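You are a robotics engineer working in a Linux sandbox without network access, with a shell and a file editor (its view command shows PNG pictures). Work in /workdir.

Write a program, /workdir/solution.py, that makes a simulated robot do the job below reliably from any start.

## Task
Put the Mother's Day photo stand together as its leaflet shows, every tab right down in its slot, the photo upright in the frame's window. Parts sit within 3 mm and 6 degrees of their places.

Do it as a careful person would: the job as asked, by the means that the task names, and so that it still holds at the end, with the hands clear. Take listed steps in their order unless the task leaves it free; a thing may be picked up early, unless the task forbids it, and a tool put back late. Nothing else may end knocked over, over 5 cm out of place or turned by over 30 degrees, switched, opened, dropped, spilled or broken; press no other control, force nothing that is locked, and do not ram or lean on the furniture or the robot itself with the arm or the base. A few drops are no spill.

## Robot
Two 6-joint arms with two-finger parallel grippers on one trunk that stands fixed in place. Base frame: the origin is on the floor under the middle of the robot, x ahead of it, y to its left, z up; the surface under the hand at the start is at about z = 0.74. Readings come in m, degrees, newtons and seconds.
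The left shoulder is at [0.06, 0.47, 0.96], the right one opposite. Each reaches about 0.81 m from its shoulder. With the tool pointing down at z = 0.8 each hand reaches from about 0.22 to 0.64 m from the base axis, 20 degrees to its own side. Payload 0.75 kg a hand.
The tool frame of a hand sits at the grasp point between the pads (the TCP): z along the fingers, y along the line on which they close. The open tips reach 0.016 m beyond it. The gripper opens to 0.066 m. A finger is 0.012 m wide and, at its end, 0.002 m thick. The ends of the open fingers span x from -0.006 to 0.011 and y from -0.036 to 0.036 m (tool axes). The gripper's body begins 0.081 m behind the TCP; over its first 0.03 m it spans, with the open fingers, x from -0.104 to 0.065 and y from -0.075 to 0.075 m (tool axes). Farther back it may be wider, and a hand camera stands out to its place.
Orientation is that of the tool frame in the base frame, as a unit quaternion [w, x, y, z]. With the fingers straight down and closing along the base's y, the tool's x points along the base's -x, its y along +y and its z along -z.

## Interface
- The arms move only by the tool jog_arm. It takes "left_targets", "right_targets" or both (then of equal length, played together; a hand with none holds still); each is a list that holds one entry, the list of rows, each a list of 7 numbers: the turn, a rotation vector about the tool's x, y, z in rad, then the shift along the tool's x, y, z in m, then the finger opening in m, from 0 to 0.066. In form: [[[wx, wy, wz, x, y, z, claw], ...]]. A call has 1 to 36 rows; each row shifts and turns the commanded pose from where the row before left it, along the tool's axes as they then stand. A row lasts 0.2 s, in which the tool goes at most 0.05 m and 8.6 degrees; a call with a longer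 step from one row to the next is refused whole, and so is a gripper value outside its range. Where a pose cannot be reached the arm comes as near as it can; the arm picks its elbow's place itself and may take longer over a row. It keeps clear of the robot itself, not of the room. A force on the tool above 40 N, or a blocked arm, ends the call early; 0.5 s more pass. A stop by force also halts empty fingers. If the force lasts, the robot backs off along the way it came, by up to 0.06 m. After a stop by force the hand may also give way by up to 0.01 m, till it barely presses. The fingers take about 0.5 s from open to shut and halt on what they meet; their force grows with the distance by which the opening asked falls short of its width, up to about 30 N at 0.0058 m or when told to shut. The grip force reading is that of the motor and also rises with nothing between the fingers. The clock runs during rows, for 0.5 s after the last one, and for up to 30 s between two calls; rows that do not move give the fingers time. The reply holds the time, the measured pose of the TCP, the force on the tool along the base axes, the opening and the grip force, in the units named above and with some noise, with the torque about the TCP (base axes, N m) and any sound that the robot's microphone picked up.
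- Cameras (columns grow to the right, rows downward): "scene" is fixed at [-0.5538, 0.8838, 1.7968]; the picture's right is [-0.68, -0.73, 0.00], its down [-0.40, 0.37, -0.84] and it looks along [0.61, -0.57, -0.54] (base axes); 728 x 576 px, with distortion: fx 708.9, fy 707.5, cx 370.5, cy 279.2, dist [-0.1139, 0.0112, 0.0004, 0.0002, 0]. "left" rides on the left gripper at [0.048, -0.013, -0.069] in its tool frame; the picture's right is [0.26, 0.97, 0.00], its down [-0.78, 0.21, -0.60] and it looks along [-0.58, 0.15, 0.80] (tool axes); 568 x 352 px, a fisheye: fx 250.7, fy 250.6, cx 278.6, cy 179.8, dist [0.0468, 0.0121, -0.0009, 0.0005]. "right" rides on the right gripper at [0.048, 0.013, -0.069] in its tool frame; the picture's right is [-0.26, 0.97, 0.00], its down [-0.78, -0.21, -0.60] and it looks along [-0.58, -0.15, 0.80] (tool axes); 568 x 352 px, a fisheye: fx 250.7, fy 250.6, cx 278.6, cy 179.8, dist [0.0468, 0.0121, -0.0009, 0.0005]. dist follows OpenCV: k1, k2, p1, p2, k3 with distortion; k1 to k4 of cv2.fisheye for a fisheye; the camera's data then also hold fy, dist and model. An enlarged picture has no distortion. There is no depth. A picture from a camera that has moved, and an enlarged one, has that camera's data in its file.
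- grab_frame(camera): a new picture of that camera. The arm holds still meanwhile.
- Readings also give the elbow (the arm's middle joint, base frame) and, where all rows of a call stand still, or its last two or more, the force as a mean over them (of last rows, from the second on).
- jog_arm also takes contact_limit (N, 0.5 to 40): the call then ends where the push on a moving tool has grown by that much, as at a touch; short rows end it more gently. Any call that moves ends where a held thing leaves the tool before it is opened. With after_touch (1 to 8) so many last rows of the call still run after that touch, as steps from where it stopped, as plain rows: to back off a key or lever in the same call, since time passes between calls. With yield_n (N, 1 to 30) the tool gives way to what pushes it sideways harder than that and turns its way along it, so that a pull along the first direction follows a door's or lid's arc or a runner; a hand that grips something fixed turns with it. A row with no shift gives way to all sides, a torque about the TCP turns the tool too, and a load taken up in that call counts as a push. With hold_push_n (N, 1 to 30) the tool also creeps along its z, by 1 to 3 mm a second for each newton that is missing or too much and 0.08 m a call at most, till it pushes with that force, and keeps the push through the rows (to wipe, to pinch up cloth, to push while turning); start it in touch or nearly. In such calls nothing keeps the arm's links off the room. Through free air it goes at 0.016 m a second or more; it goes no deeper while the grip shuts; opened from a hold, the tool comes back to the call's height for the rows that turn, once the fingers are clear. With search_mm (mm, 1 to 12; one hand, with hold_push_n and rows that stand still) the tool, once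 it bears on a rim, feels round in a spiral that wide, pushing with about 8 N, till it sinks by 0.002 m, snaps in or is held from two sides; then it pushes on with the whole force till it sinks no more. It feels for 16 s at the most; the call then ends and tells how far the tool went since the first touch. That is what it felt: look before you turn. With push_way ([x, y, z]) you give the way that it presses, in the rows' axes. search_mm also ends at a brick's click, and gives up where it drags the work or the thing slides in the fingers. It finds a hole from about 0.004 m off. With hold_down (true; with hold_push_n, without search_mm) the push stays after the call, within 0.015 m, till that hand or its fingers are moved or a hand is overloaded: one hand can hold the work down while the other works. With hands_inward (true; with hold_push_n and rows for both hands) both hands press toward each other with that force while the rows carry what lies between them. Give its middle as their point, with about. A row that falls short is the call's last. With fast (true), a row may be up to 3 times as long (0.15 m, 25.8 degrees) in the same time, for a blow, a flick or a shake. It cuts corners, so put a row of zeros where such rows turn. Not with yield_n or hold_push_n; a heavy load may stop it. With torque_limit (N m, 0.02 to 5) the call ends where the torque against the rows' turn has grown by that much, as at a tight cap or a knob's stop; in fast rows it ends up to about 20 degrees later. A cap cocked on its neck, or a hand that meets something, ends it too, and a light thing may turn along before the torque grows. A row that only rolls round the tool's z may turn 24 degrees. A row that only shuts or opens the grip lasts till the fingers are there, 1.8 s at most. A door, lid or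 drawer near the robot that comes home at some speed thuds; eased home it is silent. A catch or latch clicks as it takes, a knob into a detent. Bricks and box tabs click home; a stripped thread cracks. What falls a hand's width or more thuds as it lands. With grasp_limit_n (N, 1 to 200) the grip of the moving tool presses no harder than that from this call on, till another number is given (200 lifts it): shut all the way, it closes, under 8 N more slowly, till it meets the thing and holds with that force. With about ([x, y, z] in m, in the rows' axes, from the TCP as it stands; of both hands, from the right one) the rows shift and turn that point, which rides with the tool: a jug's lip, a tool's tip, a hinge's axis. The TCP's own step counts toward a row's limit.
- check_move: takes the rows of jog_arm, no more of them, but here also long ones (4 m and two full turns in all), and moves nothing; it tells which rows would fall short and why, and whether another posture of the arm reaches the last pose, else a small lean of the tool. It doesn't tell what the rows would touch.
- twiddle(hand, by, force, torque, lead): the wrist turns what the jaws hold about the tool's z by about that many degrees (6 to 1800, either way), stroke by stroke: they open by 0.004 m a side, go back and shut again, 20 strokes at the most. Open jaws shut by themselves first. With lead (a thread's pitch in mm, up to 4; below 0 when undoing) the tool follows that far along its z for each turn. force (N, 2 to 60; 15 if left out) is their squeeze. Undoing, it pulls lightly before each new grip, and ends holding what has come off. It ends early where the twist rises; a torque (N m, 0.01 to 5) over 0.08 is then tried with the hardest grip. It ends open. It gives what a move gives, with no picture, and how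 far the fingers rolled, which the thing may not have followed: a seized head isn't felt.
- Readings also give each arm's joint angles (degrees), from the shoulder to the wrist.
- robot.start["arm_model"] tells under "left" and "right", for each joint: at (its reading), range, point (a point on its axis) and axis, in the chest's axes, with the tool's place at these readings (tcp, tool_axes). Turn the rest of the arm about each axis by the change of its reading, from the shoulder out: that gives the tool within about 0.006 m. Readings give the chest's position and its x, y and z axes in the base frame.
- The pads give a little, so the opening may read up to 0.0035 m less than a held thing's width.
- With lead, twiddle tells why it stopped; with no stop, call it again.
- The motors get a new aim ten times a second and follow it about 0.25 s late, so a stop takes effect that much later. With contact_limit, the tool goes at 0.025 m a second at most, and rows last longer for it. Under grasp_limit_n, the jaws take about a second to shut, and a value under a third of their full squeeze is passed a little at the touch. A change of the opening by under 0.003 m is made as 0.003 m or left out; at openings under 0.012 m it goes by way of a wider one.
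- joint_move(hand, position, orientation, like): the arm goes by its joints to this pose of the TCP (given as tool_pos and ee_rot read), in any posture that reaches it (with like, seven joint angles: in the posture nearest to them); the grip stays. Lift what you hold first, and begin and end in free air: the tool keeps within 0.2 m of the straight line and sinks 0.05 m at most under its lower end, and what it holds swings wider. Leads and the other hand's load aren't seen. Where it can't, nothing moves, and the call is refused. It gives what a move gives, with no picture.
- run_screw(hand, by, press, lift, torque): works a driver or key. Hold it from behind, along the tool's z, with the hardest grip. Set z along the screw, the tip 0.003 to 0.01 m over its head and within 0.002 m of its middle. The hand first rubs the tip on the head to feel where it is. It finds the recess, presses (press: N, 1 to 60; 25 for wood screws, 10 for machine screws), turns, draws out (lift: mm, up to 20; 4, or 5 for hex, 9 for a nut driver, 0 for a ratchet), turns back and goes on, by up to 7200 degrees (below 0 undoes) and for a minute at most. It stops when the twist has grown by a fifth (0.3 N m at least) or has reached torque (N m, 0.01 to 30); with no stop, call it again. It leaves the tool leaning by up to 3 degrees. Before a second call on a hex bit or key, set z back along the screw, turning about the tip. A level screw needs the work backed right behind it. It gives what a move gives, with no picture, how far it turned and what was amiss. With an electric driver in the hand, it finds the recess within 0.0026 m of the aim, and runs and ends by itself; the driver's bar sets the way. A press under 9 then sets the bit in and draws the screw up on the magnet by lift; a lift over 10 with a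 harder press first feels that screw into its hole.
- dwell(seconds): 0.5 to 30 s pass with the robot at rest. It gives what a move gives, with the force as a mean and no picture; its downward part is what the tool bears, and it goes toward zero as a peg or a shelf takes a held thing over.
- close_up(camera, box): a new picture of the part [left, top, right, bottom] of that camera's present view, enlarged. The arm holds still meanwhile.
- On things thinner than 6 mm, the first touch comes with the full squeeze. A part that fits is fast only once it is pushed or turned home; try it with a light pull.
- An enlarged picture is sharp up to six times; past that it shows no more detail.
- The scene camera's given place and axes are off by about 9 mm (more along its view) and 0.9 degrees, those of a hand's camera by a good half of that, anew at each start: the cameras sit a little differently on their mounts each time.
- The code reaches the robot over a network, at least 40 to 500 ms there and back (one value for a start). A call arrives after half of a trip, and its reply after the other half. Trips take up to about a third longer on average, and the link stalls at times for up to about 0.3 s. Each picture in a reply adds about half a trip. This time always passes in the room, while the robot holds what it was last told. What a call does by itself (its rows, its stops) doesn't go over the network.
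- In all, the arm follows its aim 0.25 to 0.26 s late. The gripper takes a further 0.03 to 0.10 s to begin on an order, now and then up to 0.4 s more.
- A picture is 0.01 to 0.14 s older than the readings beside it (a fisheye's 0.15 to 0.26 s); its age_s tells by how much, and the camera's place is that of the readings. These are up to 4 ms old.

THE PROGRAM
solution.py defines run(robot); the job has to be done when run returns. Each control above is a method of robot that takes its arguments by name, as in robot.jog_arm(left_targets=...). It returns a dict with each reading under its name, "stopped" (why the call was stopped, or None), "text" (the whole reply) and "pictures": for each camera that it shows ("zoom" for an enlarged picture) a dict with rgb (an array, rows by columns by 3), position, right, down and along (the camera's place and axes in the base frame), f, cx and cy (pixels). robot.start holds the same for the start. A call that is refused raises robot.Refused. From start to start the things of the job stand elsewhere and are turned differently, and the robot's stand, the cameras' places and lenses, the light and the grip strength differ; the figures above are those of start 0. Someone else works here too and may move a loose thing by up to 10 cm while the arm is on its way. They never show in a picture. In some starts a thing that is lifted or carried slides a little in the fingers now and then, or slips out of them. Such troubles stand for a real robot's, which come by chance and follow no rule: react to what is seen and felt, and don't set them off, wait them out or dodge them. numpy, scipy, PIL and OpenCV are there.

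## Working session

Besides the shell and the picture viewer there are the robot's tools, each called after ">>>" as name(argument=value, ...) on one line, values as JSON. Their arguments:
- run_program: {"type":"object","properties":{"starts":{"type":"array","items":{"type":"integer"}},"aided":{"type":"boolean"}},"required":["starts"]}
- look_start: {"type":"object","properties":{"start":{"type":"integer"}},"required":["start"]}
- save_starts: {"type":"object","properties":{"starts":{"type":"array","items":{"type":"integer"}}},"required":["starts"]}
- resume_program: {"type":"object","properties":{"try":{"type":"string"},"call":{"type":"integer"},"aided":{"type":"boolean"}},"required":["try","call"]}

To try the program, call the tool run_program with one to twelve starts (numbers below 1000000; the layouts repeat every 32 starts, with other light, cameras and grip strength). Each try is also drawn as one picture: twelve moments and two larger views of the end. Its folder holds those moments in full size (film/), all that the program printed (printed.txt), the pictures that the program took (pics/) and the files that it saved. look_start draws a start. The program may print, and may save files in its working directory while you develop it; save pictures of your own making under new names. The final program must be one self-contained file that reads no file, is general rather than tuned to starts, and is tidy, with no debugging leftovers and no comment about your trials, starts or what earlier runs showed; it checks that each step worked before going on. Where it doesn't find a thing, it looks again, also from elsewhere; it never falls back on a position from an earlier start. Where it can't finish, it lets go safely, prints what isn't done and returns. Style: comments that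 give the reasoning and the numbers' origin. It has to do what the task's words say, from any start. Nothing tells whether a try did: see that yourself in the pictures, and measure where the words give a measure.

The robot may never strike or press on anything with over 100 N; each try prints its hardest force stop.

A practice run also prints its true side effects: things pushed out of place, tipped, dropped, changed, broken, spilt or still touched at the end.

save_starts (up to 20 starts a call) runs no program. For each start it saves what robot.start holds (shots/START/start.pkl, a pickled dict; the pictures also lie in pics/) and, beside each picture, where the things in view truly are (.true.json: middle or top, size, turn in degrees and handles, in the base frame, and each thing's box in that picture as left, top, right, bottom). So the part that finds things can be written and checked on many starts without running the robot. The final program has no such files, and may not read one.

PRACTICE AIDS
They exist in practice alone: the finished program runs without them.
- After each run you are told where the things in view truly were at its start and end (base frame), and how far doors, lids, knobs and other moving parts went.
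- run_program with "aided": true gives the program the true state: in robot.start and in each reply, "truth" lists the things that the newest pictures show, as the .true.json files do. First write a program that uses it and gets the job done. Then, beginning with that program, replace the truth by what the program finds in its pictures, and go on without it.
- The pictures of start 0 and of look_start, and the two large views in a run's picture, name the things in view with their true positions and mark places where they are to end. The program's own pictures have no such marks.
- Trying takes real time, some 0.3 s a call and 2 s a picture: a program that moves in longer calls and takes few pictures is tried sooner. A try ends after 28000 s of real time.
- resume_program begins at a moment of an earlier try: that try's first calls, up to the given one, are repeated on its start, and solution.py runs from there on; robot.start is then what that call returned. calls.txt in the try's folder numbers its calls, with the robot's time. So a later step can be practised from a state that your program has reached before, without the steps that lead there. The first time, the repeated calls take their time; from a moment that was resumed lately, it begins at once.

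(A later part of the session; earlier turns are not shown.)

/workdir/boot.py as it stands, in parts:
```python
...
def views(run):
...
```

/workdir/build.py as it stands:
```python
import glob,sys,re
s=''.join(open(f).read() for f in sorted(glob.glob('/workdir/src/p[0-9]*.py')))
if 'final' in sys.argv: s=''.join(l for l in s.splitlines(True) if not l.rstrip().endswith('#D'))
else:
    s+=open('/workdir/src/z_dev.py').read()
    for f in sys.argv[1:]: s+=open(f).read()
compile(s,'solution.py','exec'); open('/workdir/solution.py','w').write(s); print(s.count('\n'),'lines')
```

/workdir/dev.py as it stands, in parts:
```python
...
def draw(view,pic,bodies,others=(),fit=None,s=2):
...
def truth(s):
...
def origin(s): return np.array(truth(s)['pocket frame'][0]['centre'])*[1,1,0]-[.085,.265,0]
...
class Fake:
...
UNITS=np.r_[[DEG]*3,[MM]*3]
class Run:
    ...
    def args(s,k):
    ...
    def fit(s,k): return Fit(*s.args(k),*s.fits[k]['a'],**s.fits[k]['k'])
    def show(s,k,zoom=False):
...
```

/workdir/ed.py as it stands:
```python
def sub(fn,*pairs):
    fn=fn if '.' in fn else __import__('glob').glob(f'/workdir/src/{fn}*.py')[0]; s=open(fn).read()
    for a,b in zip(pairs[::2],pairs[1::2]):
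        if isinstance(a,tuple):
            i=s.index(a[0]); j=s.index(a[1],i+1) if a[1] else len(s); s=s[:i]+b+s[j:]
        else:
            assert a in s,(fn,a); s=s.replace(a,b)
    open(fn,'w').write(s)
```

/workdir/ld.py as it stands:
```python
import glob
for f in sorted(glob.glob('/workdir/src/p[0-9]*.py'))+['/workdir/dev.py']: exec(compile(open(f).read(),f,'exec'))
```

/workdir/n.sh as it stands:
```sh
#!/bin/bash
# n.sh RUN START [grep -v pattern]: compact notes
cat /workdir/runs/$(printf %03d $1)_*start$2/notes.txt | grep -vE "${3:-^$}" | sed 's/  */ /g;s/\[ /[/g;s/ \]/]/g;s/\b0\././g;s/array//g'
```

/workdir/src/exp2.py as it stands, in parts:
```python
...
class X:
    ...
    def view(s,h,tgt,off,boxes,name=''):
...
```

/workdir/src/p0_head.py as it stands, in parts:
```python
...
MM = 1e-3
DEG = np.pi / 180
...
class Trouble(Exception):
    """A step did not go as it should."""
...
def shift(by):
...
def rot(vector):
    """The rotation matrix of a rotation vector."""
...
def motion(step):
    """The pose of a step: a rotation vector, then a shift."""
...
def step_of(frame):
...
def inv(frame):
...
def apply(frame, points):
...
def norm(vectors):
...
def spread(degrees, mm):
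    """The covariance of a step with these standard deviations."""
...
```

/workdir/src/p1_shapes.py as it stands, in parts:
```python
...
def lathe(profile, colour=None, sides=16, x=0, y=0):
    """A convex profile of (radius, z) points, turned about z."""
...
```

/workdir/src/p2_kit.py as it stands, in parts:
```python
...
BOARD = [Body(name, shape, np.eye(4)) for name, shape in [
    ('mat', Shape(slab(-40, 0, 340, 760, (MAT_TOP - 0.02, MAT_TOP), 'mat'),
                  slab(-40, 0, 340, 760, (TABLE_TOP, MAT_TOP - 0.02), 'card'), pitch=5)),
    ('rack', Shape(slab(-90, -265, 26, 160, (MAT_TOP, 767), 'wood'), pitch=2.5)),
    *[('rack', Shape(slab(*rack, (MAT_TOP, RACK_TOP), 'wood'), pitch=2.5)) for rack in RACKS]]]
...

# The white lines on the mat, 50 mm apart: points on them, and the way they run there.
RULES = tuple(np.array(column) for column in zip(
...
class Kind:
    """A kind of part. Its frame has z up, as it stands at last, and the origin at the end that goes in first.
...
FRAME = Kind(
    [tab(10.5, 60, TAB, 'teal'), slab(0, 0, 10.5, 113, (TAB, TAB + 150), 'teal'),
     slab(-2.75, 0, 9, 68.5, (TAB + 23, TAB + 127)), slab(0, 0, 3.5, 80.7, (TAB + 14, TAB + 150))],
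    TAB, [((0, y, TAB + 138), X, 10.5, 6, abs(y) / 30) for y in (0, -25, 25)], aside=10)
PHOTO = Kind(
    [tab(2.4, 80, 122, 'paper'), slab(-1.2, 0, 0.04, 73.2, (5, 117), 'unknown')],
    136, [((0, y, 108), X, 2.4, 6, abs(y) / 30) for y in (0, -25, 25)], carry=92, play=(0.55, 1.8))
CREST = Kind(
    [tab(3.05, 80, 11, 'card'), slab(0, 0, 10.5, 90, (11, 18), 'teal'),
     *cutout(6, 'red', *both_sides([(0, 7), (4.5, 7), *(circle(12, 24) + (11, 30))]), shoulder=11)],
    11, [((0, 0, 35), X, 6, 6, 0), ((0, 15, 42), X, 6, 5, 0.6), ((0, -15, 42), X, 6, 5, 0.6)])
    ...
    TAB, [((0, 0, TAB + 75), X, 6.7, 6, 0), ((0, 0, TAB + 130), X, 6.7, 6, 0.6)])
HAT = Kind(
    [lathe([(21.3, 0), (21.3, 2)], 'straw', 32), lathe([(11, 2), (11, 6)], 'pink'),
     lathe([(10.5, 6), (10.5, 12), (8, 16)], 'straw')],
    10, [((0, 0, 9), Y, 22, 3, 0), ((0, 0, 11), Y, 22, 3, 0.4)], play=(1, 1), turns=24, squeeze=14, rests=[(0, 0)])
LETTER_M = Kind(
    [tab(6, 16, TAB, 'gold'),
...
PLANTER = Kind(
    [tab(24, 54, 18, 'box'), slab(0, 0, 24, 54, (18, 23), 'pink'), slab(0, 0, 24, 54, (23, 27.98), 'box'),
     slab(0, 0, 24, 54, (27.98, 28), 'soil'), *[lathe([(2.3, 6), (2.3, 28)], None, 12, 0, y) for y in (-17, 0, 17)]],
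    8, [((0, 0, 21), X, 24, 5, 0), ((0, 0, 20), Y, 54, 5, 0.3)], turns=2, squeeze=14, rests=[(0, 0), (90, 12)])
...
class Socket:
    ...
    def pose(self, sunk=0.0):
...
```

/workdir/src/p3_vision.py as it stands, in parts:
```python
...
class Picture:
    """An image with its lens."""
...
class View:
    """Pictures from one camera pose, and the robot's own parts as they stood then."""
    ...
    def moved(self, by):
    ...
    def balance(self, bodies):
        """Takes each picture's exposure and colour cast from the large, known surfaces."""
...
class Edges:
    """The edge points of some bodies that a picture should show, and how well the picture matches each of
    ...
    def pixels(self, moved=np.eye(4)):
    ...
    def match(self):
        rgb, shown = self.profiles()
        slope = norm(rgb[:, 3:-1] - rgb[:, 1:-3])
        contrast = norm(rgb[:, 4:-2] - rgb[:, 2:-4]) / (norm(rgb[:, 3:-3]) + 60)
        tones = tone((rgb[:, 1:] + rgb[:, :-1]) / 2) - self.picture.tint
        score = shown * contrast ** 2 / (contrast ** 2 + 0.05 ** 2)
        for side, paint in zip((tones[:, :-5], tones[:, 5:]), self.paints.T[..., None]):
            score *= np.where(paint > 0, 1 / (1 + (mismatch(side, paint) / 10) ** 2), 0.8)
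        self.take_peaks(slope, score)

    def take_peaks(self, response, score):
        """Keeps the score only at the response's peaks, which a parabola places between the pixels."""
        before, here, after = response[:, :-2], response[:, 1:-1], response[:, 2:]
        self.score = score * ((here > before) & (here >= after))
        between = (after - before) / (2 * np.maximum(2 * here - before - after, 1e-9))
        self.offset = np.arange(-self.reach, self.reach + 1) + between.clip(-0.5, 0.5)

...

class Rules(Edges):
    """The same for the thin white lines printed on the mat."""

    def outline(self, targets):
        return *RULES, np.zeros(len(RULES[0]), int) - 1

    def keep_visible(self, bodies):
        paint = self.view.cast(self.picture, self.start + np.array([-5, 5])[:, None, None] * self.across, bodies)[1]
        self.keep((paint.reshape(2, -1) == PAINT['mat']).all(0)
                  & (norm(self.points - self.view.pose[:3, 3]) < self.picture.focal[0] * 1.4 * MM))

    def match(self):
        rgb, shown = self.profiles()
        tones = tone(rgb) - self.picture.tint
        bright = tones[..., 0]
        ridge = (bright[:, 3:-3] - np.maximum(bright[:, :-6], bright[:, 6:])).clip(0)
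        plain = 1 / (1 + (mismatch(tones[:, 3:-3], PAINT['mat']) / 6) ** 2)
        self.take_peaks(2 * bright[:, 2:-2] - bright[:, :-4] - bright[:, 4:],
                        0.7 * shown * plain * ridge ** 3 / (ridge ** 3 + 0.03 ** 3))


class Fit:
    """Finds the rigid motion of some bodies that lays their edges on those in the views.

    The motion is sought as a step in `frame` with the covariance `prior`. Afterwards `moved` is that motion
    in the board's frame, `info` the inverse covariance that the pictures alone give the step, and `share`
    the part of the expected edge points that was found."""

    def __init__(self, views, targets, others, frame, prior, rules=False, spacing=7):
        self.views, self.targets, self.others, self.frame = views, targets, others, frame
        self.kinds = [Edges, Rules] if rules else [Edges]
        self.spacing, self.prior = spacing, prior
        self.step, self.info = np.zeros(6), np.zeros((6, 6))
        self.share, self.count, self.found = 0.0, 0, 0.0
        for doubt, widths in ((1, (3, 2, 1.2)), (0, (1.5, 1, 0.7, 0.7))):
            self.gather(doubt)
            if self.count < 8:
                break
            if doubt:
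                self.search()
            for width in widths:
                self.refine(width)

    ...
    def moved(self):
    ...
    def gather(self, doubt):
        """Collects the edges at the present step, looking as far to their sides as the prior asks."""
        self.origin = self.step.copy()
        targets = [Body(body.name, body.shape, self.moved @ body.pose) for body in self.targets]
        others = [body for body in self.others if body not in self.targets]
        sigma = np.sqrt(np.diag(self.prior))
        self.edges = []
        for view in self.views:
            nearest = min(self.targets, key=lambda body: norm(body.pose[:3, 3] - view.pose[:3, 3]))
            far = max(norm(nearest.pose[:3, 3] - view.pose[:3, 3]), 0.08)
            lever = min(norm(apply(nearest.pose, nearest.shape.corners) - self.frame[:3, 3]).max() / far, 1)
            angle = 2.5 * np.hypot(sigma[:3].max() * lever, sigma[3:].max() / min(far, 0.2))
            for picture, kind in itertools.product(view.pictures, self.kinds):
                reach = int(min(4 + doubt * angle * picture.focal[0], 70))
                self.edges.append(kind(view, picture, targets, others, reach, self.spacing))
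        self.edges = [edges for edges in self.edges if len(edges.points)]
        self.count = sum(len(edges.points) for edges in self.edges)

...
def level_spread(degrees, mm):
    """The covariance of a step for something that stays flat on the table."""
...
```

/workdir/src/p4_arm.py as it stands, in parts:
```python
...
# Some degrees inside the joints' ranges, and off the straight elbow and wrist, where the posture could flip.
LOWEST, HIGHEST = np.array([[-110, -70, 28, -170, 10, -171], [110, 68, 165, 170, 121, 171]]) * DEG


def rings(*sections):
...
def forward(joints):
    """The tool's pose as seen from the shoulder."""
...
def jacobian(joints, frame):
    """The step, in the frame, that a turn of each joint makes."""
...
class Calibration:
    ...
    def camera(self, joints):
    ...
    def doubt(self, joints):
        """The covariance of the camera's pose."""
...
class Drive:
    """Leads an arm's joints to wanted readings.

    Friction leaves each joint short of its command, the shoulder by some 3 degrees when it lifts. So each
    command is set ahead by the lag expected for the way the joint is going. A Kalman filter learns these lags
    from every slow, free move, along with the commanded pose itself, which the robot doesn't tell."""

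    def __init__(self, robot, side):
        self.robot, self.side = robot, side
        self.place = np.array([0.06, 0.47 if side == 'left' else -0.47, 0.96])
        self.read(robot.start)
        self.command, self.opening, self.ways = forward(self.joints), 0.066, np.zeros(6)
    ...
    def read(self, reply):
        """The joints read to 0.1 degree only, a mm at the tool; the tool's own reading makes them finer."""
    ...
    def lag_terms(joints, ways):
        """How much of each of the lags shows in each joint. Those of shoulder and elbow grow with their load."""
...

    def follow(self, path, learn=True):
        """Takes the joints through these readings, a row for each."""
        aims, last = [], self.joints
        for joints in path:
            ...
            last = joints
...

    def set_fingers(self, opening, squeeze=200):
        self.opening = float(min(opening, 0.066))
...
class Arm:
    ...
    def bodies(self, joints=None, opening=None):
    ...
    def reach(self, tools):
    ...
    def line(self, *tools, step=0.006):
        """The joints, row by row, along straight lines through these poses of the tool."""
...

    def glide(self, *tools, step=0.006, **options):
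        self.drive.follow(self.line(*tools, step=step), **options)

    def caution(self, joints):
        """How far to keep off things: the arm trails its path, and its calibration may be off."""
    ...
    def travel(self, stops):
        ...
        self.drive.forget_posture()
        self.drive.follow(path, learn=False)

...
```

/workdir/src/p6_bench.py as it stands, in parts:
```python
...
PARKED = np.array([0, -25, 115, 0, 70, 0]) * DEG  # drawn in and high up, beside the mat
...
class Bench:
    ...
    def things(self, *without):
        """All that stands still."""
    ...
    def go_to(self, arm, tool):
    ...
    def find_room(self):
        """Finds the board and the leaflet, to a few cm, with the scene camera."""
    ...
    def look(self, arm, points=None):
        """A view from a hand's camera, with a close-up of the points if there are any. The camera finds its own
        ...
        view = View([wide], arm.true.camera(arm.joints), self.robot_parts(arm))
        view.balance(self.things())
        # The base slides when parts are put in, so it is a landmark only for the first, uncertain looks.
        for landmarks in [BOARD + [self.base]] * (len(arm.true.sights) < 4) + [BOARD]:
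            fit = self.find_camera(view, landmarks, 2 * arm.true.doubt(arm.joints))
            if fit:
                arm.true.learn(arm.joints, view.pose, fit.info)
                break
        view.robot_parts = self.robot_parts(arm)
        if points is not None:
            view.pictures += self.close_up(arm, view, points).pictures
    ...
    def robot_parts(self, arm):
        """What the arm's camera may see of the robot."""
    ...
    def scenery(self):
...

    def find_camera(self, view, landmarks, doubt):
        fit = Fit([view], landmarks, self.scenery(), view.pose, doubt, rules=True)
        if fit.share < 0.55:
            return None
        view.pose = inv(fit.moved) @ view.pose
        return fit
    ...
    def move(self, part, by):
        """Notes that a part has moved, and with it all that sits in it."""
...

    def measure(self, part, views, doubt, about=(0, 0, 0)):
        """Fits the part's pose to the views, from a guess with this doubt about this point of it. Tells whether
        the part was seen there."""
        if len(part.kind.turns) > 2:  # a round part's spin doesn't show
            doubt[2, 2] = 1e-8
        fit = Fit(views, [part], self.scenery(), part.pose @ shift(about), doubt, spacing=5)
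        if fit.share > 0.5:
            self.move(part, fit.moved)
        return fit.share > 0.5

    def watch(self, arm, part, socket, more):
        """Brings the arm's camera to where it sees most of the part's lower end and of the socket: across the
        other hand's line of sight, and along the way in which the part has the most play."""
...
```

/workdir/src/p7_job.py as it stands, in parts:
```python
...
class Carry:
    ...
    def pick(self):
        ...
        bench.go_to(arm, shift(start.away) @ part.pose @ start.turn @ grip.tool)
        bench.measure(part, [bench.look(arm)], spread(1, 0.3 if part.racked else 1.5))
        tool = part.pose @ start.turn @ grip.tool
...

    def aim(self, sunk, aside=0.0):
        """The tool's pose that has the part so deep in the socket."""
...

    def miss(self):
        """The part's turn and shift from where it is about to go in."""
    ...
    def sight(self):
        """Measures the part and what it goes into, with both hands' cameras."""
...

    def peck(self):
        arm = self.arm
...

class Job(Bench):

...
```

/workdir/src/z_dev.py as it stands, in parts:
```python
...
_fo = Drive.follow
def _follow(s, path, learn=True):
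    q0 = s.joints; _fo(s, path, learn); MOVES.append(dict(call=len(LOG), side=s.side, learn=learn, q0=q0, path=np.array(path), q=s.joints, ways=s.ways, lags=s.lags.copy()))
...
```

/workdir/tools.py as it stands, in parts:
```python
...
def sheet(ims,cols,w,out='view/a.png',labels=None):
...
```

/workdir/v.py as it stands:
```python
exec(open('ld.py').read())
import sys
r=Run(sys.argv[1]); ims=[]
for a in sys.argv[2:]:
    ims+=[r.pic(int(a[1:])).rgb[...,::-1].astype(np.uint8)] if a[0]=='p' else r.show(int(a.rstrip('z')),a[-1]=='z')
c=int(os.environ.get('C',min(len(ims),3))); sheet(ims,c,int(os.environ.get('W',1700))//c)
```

View /workdir/view/a.png

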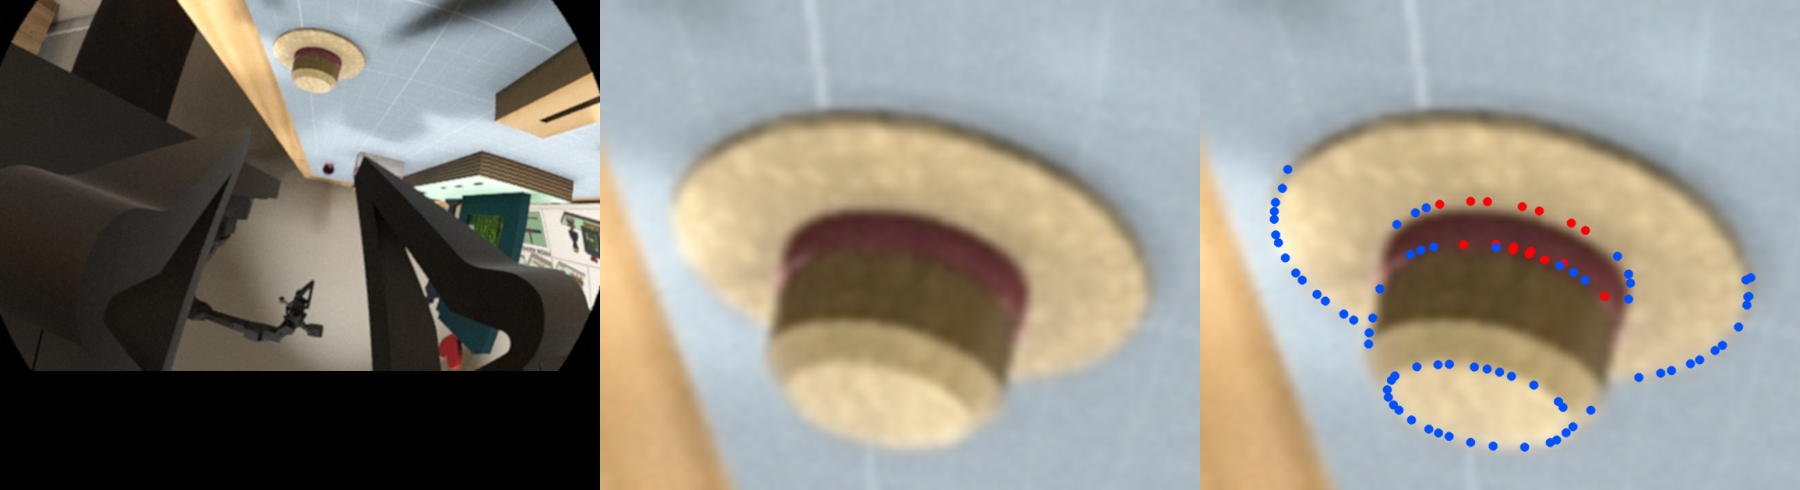

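```bash
cd /workdir && ./n.sh 14 2 | head -8; ./n.sh 14 12 | head -8; python3 - <<'E'
exec(open('/workdir/ld.py').read())
ims=[]
for n,ks in (('14.2',[13]),('14.12',[13]),('14.1',[127])):
    r=Run(n)
    for k in ks:
        f=r.fit(k); print(n,k,[(type(e).__name__,len(e.hit),int(e.hit.sum())) for e in f.edges]); ims+=r.show(k)
sheet(ims,2,900)
for n in ('13','14.1','14.7'):
    r=Run(n); print(n,[(i,round(float(f['share']),2)) for i,f in enumerate(r.fits) if f['targets'][0][0]=='mat' and f['share']<.66])
E
```

```text
[0] fit0 cam .91 716 [-.05 -.22 -.04 5.51 -19.43 -1.58]
[1] fit13 cam .53 425 [1.48 1.43 -6.37 1.38 -1.43 -10.38]
[1] fit14 cam .41 322 [1.49 1.41 -6.32 1.31 -1.41 -10.49]
[2] fit15 cam .56 409 [1.48 1.75 2.3 .71 -6.77 -4.2]
[3] Traceback (most recent call last):
 File "solution.py", line 1610, in run
 try: _run(STATE['robot'])
 ~~~~^^^^^^^^^^^^^^^^
[0] fit0 cam .92 994 [.21 -.6 -.38 4.26 -2.95 5.72]
[1] fit13 cam .51 415 [.28 -.67 -1. -8.6 -9.83 -6.51]
[1] fit14 cam .34 313 [.29 -.76 -1.01 -7.59 -9.75 -6.14]
[2] fit15 cam .83 231 [1.18 -1.44 2.62 -10.49 -7.1 -8.36]
[3] Traceback (most recent call last):
 File "solution.py", line 1610, in run
 try: _run(STATE['robot'])
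 ~~~~^^^^^^^^^^^^^^^^
14.2 13 [('Edges', 264, 220), ('Rules', 161, 7)]
13 0.53 425 [  1.48   1.43  -6.37   1.38  -1.43 -10.38]
14.12 13 [('Edges', 239, 213), ('Rules', 176, 0)]
13 0.51 415 [ 0.28 -0.67 -1.   -8.6  -9.83 -6.51]
14.1 127 [('Edges', 60, 46), ('Rules', 165, 47)]
127 0.41 225 [-0.06 -0.05 -0.    0.56  0.37  0.84]Traceback (most recent call last):
  File "<stdin>", line 9, in <module>
  File "/workdir/dev.py", line 80, in __init__
    n,_,st=str(n).partition('.'); s.dir=sorted(glob.glob(f'/workdir/runs/{int(n):03d}_*'+('start'+st if st else '')))[0]; s.log,s.fits,s.moves=pickle.load(open(s.dir+'/log.pkl','rb'))
                                                                                                                          ^^^^^^^^^^^^^^^^^^^^
ValueError: not enough values to unpack (expected 3, got 2)
```

View /workdir/view/a.png

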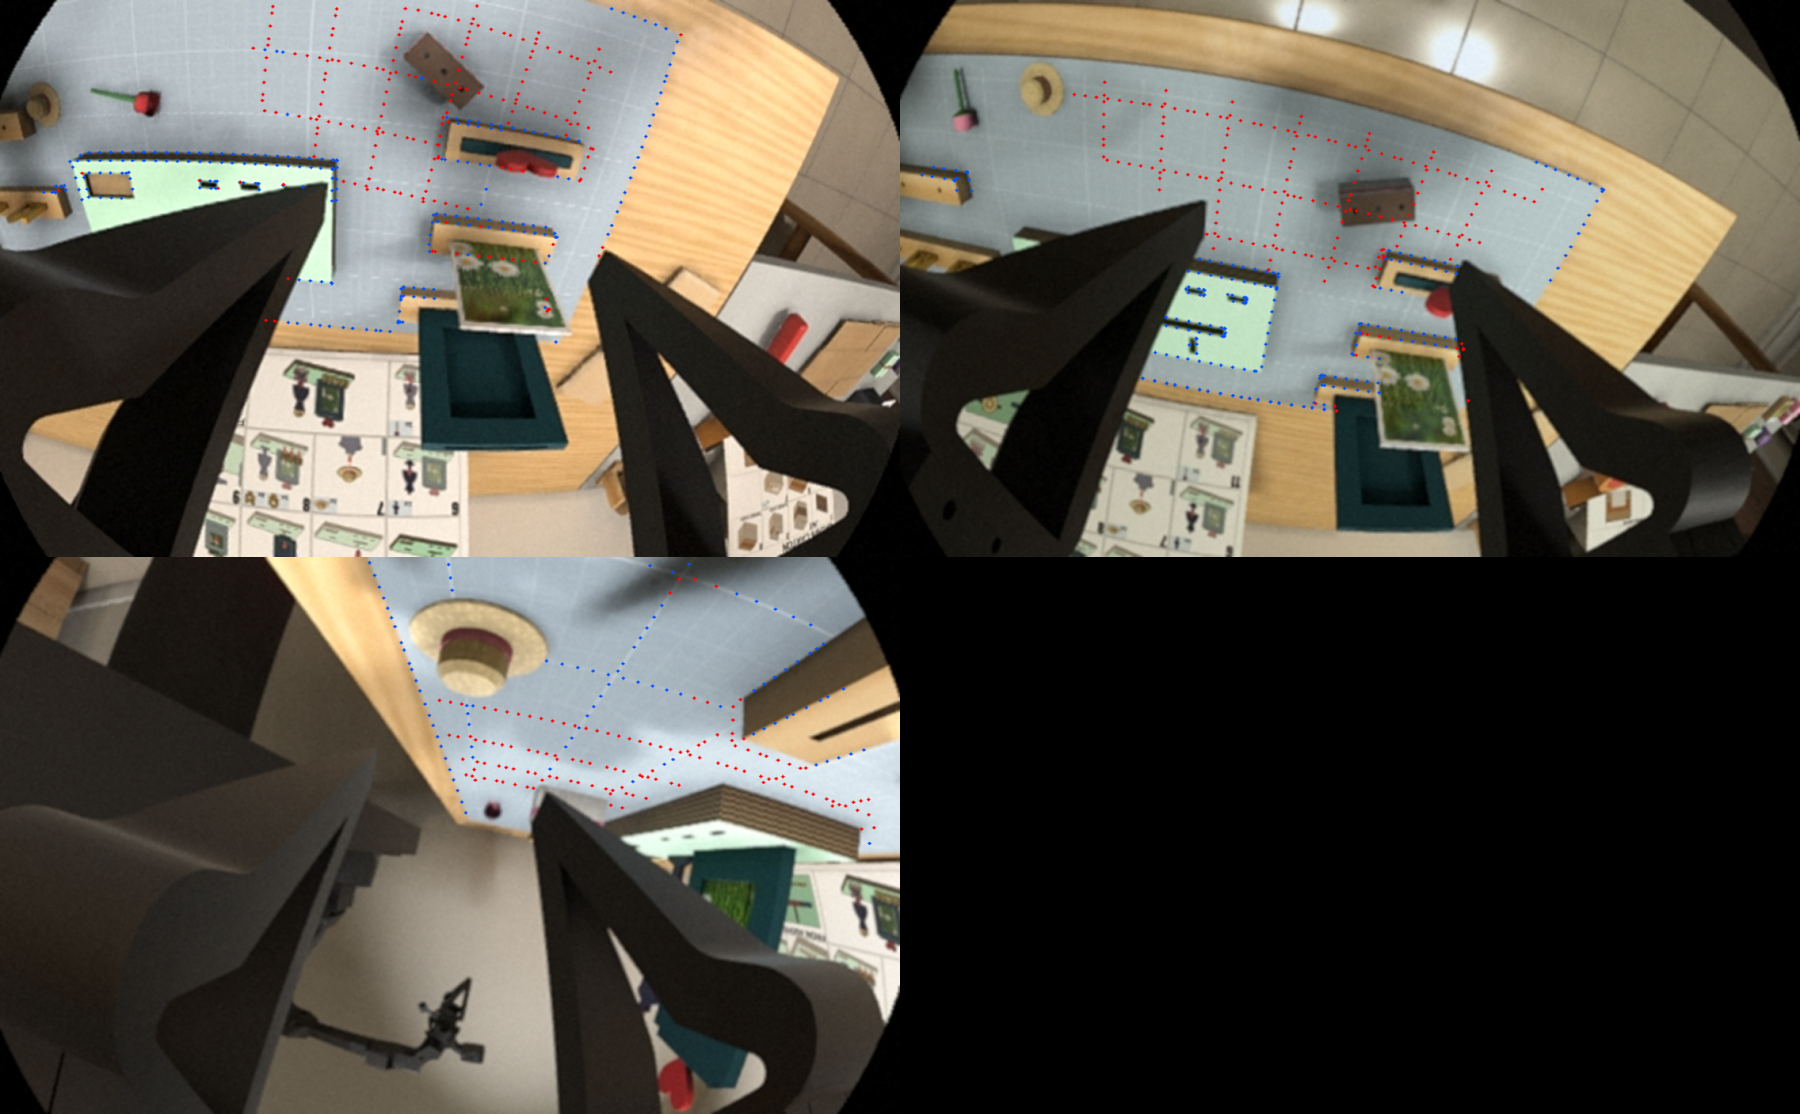

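```bash
cd /workdir && cat > a.py <<'E'
exec(open('/workdir/ld.py').read())
for n in ('14.1','14.7'):
    r=Run(n); D=[]; S=[]
    for k,f in enumerate(r.fits):
        if f['targets'][0][0]=='mat' and k>12:
            a=r.args(k); g=Fit(*a); D.append((g.step-f['step'])/UNITS); S.append((k,round(float(g.share),2),g.count))
    D=np.array(D); print(n,len(D),D.std(0),np.abs(D).max(0)); print([s for s in S if s[1]<.75 or s[2]<60])
E
OMP_NUM_THREADS=1 python3 a.py
```

```text
14.1 74 [0.02 0.01 0.01 0.14 0.13 0.16] [0.07 0.04 0.05 0.67 0.78 0.87]
[(13, 0.63, 226), (90, 0.72, 60), (99, 0.74, 50), (105, 0.73, 51), (112, 1.0, 43), (117, 1.0, 45)]
14.7 49 [0.01 0.02 0.02 0.14 0.14 0.12] [0.05 0.09 0.05 0.44 0.44 0.57]
[(33, 0.71, 78)]
```

```bash
cd /workdir
python3 - <<'E'
from ed import sub
sub('p2',('# The white lines on the mat','# An A3'),'',
 ("HAT = Kind(","LETTER_M ="),'''HAT = Kind(
    [lathe([(21.3, 0), (21.3, 1.5), (11, 3)], 'straw', 32), lathe([(11, 3), (11, 6.3)], 'pink'),
     lathe([(10.5, 6.3), (10.3, 13), (8, 16)], 'straw')],
    10, [((0, 0, 11), Y, 21, 3.5, 0)], play=(1, 1), turns=24, squeeze=14, rests=[(0, 0)])
''')
sub('p3',('class Rules(Edges)','class Fit'),'',
 'prior, rules=False, spacing=7','prior, spacing=7',
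 '        self.kinds = [Edges, Rules] if rules else [Edges]\n','',
 'for picture, kind in itertools.product(view.pictures, self.kinds):','for picture in view.pictures:',
 'self.edges.append(kind(view','self.edges.append(Edges(view',
 ('        self.take_peaks(slope, score)','        self.score = score * (('),'''        # Only the slope's peaks count; a parabola places them between the pixels.
        before, here, after = slope[:, :-2], slope[:, 1:-1], slope[:, 2:]
''')
sub('p4',('    def follow(self','    def set_fingers'),'''    def follow(self, path, scatter):
        """Takes the joints through these readings, a row for each. `scatter` is by how many degrees the lags vary
        after such a move; it is None if the move may end in a touch, and so teaches nothing."""
        aims, last = [], self.joints
        for joints in path:
            self.ways = (self.ways + (joints - last) / (0.04 * DEG)).clip(-1, 1)  # a hair's breadth turns nothing
            aims.append(joints - self.lag_terms(joints, self.ways) @ self.lags)
            last = joints
        self.send([forward(aim) for aim in aims + aims[-1:]])
        if scatter:
            self.learn(aims[-1], scatter * DEG)

    def send(self, commands, **options):
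        rows = []
        for command in commands:
            start, step = self.command, step_of(inv(self.command) @ command)
            count = int(max(norm(step[:3]) / (8 * DEG), norm(step[3:]) / 0.047)) + 1  # a row's limits
            for i in range(count):
                row = (step_of(inv(self.command) @ start @ motion(step * (i + 1) / count)) / GRAIN).round() * GRAIN
                self.command = self.command @ motion(row)
                rows.append([*row.tolist(), self.opening])
        for first in range(0, len(rows), 36):
            self.read(self.robot.jog_arm(**{self.side + '_targets': [rows[first:first + 36]]}, **options))
            if self.reply['stopped']:  # the robot then takes the measured pose as the commanded one
                self.command = forward(self.joints)
                self.cover[:6, :6] += spread(0.5, 5)
                raise Trouble(f"the {self.side} arm stopped: {self.reply['stopped']}")

    def learn(self, aim, scatter):
        to_joints = np.linalg.inv(jacobian(aim, np.eye(4)))
        terms = self.lag_terms(self.joints, self.ways)
        slopes = np.c_[to_joints, terms]
        noise = to_joints @ spread(0, 0.7) @ to_joints.T + np.eye(6) * scatter ** 2  # it never lands twice alike
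        self.cover[:6, :6] += spread(0.005, 0.05)
        gain = self.cover @ slopes.T @ np.linalg.inv(slopes @ self.cover @ slopes.T + noise)
        change = gain @ (self.joints - aim - terms @ self.lags).clip(-2 * DEG, 2 * DEG)
        self.cover -= gain @ slopes @ self.cover
        self.command, self.lags = motion(change[:6]) @ self.command, self.lags + change[6:]

''',
'LOWEST, HIGHEST = np.array([[-110, -70, 28, -170, 10, -171], [110, 68, 165, 170, 121, 171]]) * DEG\n',
'LOWEST, HIGHEST = np.array([[-110, -70, 28, -170, 10, -171], [110, 68, 165, 170, 121, 171]]) * DEG\nGRAIN = np.repeat([0.01 * DEG, 0.1 * MM], 3)  # the robot rounds each row to this\n',
'from every slow, free move','from every free move',
('    def glide(self','    def caution'),'''    def glide(self, *tools, step=0.006, touching=False):
        self.drive.follow(self.line(*tools, step=step), None if touching else 0.08)

''',
'self.drive.follow(path, learn=False)','self.drive.follow(path, 0.35)')
sub('p6',', doubt, rules=True)',', doubt)',
('    def measure(self','    def watch'),'''    def measure(self, part, views, doubt, about=(0, 0, 0)):
        """Fits the part's pose to the views, from a guess with this doubt about this point of it. Tells whether
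        the part was seen there."""
        if len(part.kind.turns) > 2:  # a round part's spin doesn't show
            across = np.eye(3) - 0.99 * np.outer(part.pose[:3, 2], part.pose[:3, 2])
            doubt[:3, :3] = across @ doubt[:3, :3] @ across
        fit = Fit(views, [part], self.scenery(), shift(apply(part.pose, about)), doubt, spacing=5)
        if fit.share > 0.5:
            self.move(part, fit.moved)
        return fit.share > 0.5

''')
sub('p7',"spread(1, 0.3 if part.racked else 1.5))","spread(1, 0.3) if part.racked else level_spread(3, 2))",
('    def aim(self','    def miss'),'''    def aim(self, sunk, aside=0.0, lean=0.0):
        """The tool's pose that has the part so deep in the socket."""
        return shift(-X * aside) @ self.socket.pose(sunk) @ pose(rot(X * lean)) @ self.turn @ inv(self.arm.hold)

''',
('    def peck(self','class Job'),'''    def sink(self, depth, stride=0.0035):
        """Lowers the part stride by stride, as long as it follows. The soft joints then press with no more than
        1 to 2 N for each mm of the stride."""
        while (sunk := -self.miss()[5]) < depth:
            level = self.socket.pose()[:3, :2] @ self.miss()[3:5]  # pushing it sideways would only drag the base
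            self.arm.glide(shift(level) @ self.aim(min(sunk + stride, depth + 0.004)), step=max(stride / 12, 0.0015), touching=True)
            note('  sink', self.miss() / UNITS, self.arm.drive.force)  #D
            if -self.miss()[5] < sunk + MM:
                return False
        return True

    def peck(self):
        # A wide tab goes in by one corner first, which then turns the rest into line.
        arm, lean = self.arm, 1.5 * DEG * (self.kind in (FRAME, PHOTO, CREST, PLANTER))
        arm.glide(self.aim(-0.004, lean=lean), step=0.002)
        near = self.miss()  #D
        arm.glide(self.aim(0.003, lean=lean), step=0.0015, touching=True)
        note('near', near[3:] / MM, 'peck', self.miss() / UNITS, arm.drive.force)  #D
        return self.miss()[5] < -0.5 * MM and self.sink(0.004)

    def put(self):
        bench, part, arm, socket, kind = self.bench, self.part, self.arm, self.socket, self.kind
        bench.go_to(arm, self.aim(-0.025, 2 * kind.aside))
        arm.glide(self.aim(-0.012, kind.aside / 2), step=0.004)
        self.miss()
        ahead = [body for tool in (shift(self.leg.end.away) @ self.aim(kind.carry), self.aim(kind.carry))
                 for body in arm.bodies(arm.reach(tool))]
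        bench.watch(self.watcher, part, socket, ahead)
        for attempt in range(20):
            self.sight()
            if not socket.host:
                arm.glide(self.aim(-0.004), step=0.002)
                arm.glide(shift(-Z * MM) @ self.aim(0), step=0.002, touching=True)
                break
            if self.peck():
                self.sink(kind.carry - MM, 0.1)
                break
            arm.glide(shift(Z * (0.004 - self.miss()[5])) @ arm.tool, self.aim(-0.010), step=0.004)
        else:
            raise Trouble(f'the {part.name} does not go in')
        note('IN', part.name, attempt + 1)  #D
        self.sight()
        arm.drive.set_fingers(self.leg.end.opening)
        arm.held, part.socket = None, socket
        arm.glide(shift(self.leg.end.away) @ arm.tool, step=0.004)
        part.put(socket.pose(kind.depth) @ self.turn)
        self.sight()


''')
sub('src/z_dev.py',"def _follow(s, path, learn=True):","def _follow(s, path, learn):")
E
cat > a.py <<'E'
exec(open('/workdir/ld.py').read())
def note(*a): pass
names={}
for s in range(32):
    for n,l in truth(s).items(): names.setdefault(n,[]).append((np.array(l[0]['centre'])-origin(s))*1000)
    r=Fake(s); r.grab_frame=lambda camera: r.start; j=Job(r); j.find_room(); out=[]
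    for a in j.arms:
        v=j.look(a); f=Fit([v],BOARD+[j.base],j.scenery(),v.pose,spread(.1,.5)); out.append((len(a.true.sights),round(float(f.share),2),f.count,round(a.caution(PARKED)*1000)))
    print(s,out)
for n,l in names.items(): print(n,len(l),np.min(l,0),np.max(l,0))
E
OMP_NUM_THREADS=1 python3 a.py
```

```text
0 [(1, 0.95, 364, 38), (1, 0.93, 317, 28)]
1 [(1, 0.91, 299, 38), (1, 0.98, 297, 27)]
2 [(1, 0.89, 261, 31), (1, 0.92, 321, 31)]
3 [(1, 0.9, 272, 39), (1, 0.98, 330, 26)]
4 [(1, 0.92, 377, 35), (1, 0.86, 326, 28)]
5 [(1, 0.94, 247, 37), (1, 0.95, 350, 29)]
6 [(1, 0.86, 419, 38), (1, 0.97, 285, 25)]
7 [(1, 0.96, 426, 39), (1, 0.97, 296, 24)]
8 [(1, 0.92, 361, 37), (1, 0.95, 297, 29)]
9 [(1, 0.9, 258, 37), (1, 0.9, 252, 29)]
10 [(1, 0.93, 358, 36), (0, 0.08, 324, 93)]
11 [(1, 0.92, 336, 37), (1, 0.94, 305, 27)]
12 [(1, 0.88, 211, 36), (1, 0.97, 219, 25)]
13 [(1, 0.88, 351, 37), (1, 0.92, 333, 28)]
14 [(1, 0.91, 340, 39), (1, 0.91, 358, 24)]
15 [(1, 0.93, 297, 37), (1, 0.91, 340, 30)]
16 [(1, 0.93, 252, 38), (1, 0.93, 212, 29)]
17 [(1, 0.89, 254, 38), (1, 0.93, 296, 26)]
18 [(1, 0.88, 406, 37), (1, 0.88, 363, 36)]
19 [(1, 0.96, 313, 38), (1, 0.9, 202, 23)]
20 [(1, 0.9, 285, 39), (1, 0.92, 283, 21)]
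21 [(1, 0.93, 357, 38), (1, 0.96, 258, 24)]
22 [(1, 0.84, 262, 40), (1, 0.9, 334, 25)]
23 [(1, 0.92, 368, 37), (1, 0.9, 248, 26)]
24 [(1, 0.94, 309, 37), (1, 0.94, 226, 25)]
25 [(1, 0.86, 296, 36), (1, 0.93, 346, 31)]
26 [(1, 0.88, 390, 39), (1, 0.96, 296, 22)]
27 [(1, 0.89, 290, 37), (1, 0.75, 296, 36)]
28 [(1, 0.91, 298, 39), (1, 0.97, 318, 26)]
29 [(1, 0.91, 244, 37), (1, 0.96, 379, 34)]
30 [(1, 0.93, 256, 38), (1, 0.94, 355, 27)]
31 [(0, 0.32, 361, 93), (1, 0.92, 371, 29)]
pocket frame 32 [ 85. 265. 831.] [ 85. 265. 831.]
mounted photo 32 [  2. 265. 810.] [  2. 265. 810.]
heart crest 32 [-85. 265. 779.] [-85. 265. 779.]
sloping strut 32 [  69. -335.  799.] [  69. -335.  799.]
navy dress form 32 [  85. -235.  840.] [  85. -235.  840.]
little sun hat 32 [-218. -179.  755.] [104. 313. 758.]
letter m 32 [  -5. -200.  772.] [  -5. -200.  772.]
letter o 32 [  -5. -330.  773.] [  -5. -330.  773.]
matchbox planter 32 [-238. -406.  752.] [101. 205. 763.]
short paper rose 32 [-229. -477.  749.] [119.  66. 775.]
tall paper rose 32 [-211. -386.  746.] [172. -65. 755.]
photo stand project board 32 [-40.   0. 753.] [-40.   0. 753.]
slotted base 32 [  0.   0. 759.] [  0.   0. 759.]
photo stand leaflet 14 [248. -98. 873.] [286.  78. 873.]
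```

```bash
cd /workdir && python3 - <<'E'
from ed import sub
sub('p6',('        view.balance(self.things())\n        # The base','        view.robot_parts ='),'''        view.balance(self.things())
        landmarks, doubt = BOARD, 2 * arm.true.doubt(arm.joints)
        if len(arm.true.sights) < 4:  # the base slides when parts are put in, so it is a landmark only at first
            landmarks = BOARD + [self.base]
            view, doubt = self.lock_on(view, landmarks, doubt), spread(0.3, 2)
        fit = self.find_camera(view, landmarks, doubt)
        if fit:
            arm.true.learn(arm.joints, view.pose, fit.info)
''',
('    def find_camera(self','        view.pose = inv'),'''    def lock_on(self, view, landmarks, doubt):
        """Places a view whose pose is in much doubt, by the best of the fits from several guesses."""
        fits = []
        for step in [np.zeros(6), *self.random.multivariate_normal(np.zeros(6), doubt / 2, 25)]:
            guess = view.moved(view.pose @ motion(step) @ inv(view.pose))
            fits.append(Fit([guess], landmarks, self.scenery(), guess.pose, doubt / 2))
            if fits[-1].share > 0.82:
                break
        best = max(fits, key=lambda fit: fit.found / (fit.count + 30))
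        return best.views[0].moved(inv(best.moved)) if best.share > 0.6 else view

    def find_camera(self, view, landmarks, doubt):
        """Corrects the view's pose. Right fits find some 90 % of the edges, wrong ones under 50 %."""
        fit = Fit([view], landmarks, self.scenery(), view.pose, doubt)
        if fit.share < 0.6:
            return None
''')
E
cat > a.py <<'E'
exec(open('/workdir/ld.py').read())
import sys
def note(*a): pass
for s in map(int,sys.argv[1:]):
    r=Fake(s); r.grab_frame=lambda camera: r.start; j=Job(r); j.find_room(); out=[]; t0=time.time()
    for a in j.arms:
        v=j.look(a); f=Fit([v],BOARD+[j.base],j.scenery(),v.pose,spread(.1,.5)); out.append((len(a.true.sights),round(float(f.share),2),f.count,round(a.caution(PARKED)*1000)))
    if min(o[1] for o in out)<.84 or time.time()-t0>.8: print(s,out,round(time.time()-t0,1))
E
export OMP_NUM_THREADS=1; python3 a.py $(seq 0 15) & python3 a.py $(seq 16 31); wait; python3 build.py
```

```text
14 [(1, 0.67, 341, 40), (1, 0.91, 358, 24)] 0.9
22 [(1, 0.9, 248, 39), (1, 0.9, 335, 24)] 2.3
25 [(0, 0.04, 346, 93), (1, 0.94, 344, 31)] 1.6
27 [(1, 0.9, 283, 37), (1, 0.75, 296, 36)] 3.0
31 [(1, 0.88, 281, 38), (1, 0.92, 371, 29)] 2.1
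1613 lines
```

```bash
cd /workdir && cat > a.py <<'E'
exec(open('/workdir/ld.py').read())
import sys
def note(*a): pass
ims=[]
for s,i in ((14,0),(25,0),(27,1)):
    r=Fake(s); r.grab_frame=lambda camera: r.start; j=Job(r); j.find_room(); a=j.arms[i]
    v=View([Picture(r.start['pictures'][a.side])], a.true.camera(a.joints), j.robot_parts(a)); v.balance(j.things())
    v=j.lock_on(v,BOARD+[j.base],2*a.true.doubt(a.joints))
    for d in (spread(.1,.5),spread(.3,2)):
        f=Fit([v],BOARD+[j.base],j.scenery(),v.pose,d); print(s,f.share,f.step/UNITS,v.pictures[0].tint); ims.append(draw(v,v.pictures[0],None,fit=f))
sheet(ims,2,800)
E
python3 a.py
```

```text
14 0.11869436201780416 [ 0.01  0.07  0.01  0.29 -0.04  0.03] [ 0.23 -0.05  0.08]
14 0.6062992125984252 [ 0.75  0.69 -0.32  4.42 -6.33  1.71] [ 0.23 -0.05  0.08]
25 0.04335260115606936 [ 0.    0.    0.    0.02 -0.02  0.03] [ 0.02  0.05 -0.07]
25 0.06876790830945559 [ 0.15 -0.3  -0.18 -1.56 -1.3   1.62] [ 0.02  0.05 -0.07]
27 0.7517006802721088 [-0.   -0.01  0.01 -0.01 -0.03 -0.09] [-0.06 -0.02 -0.01]
27 0.7551020408163265 [-0.02 -0.02  0.02  0.06 -0.13 -0.5 ] [-0.06 -0.02 -0.01]
```

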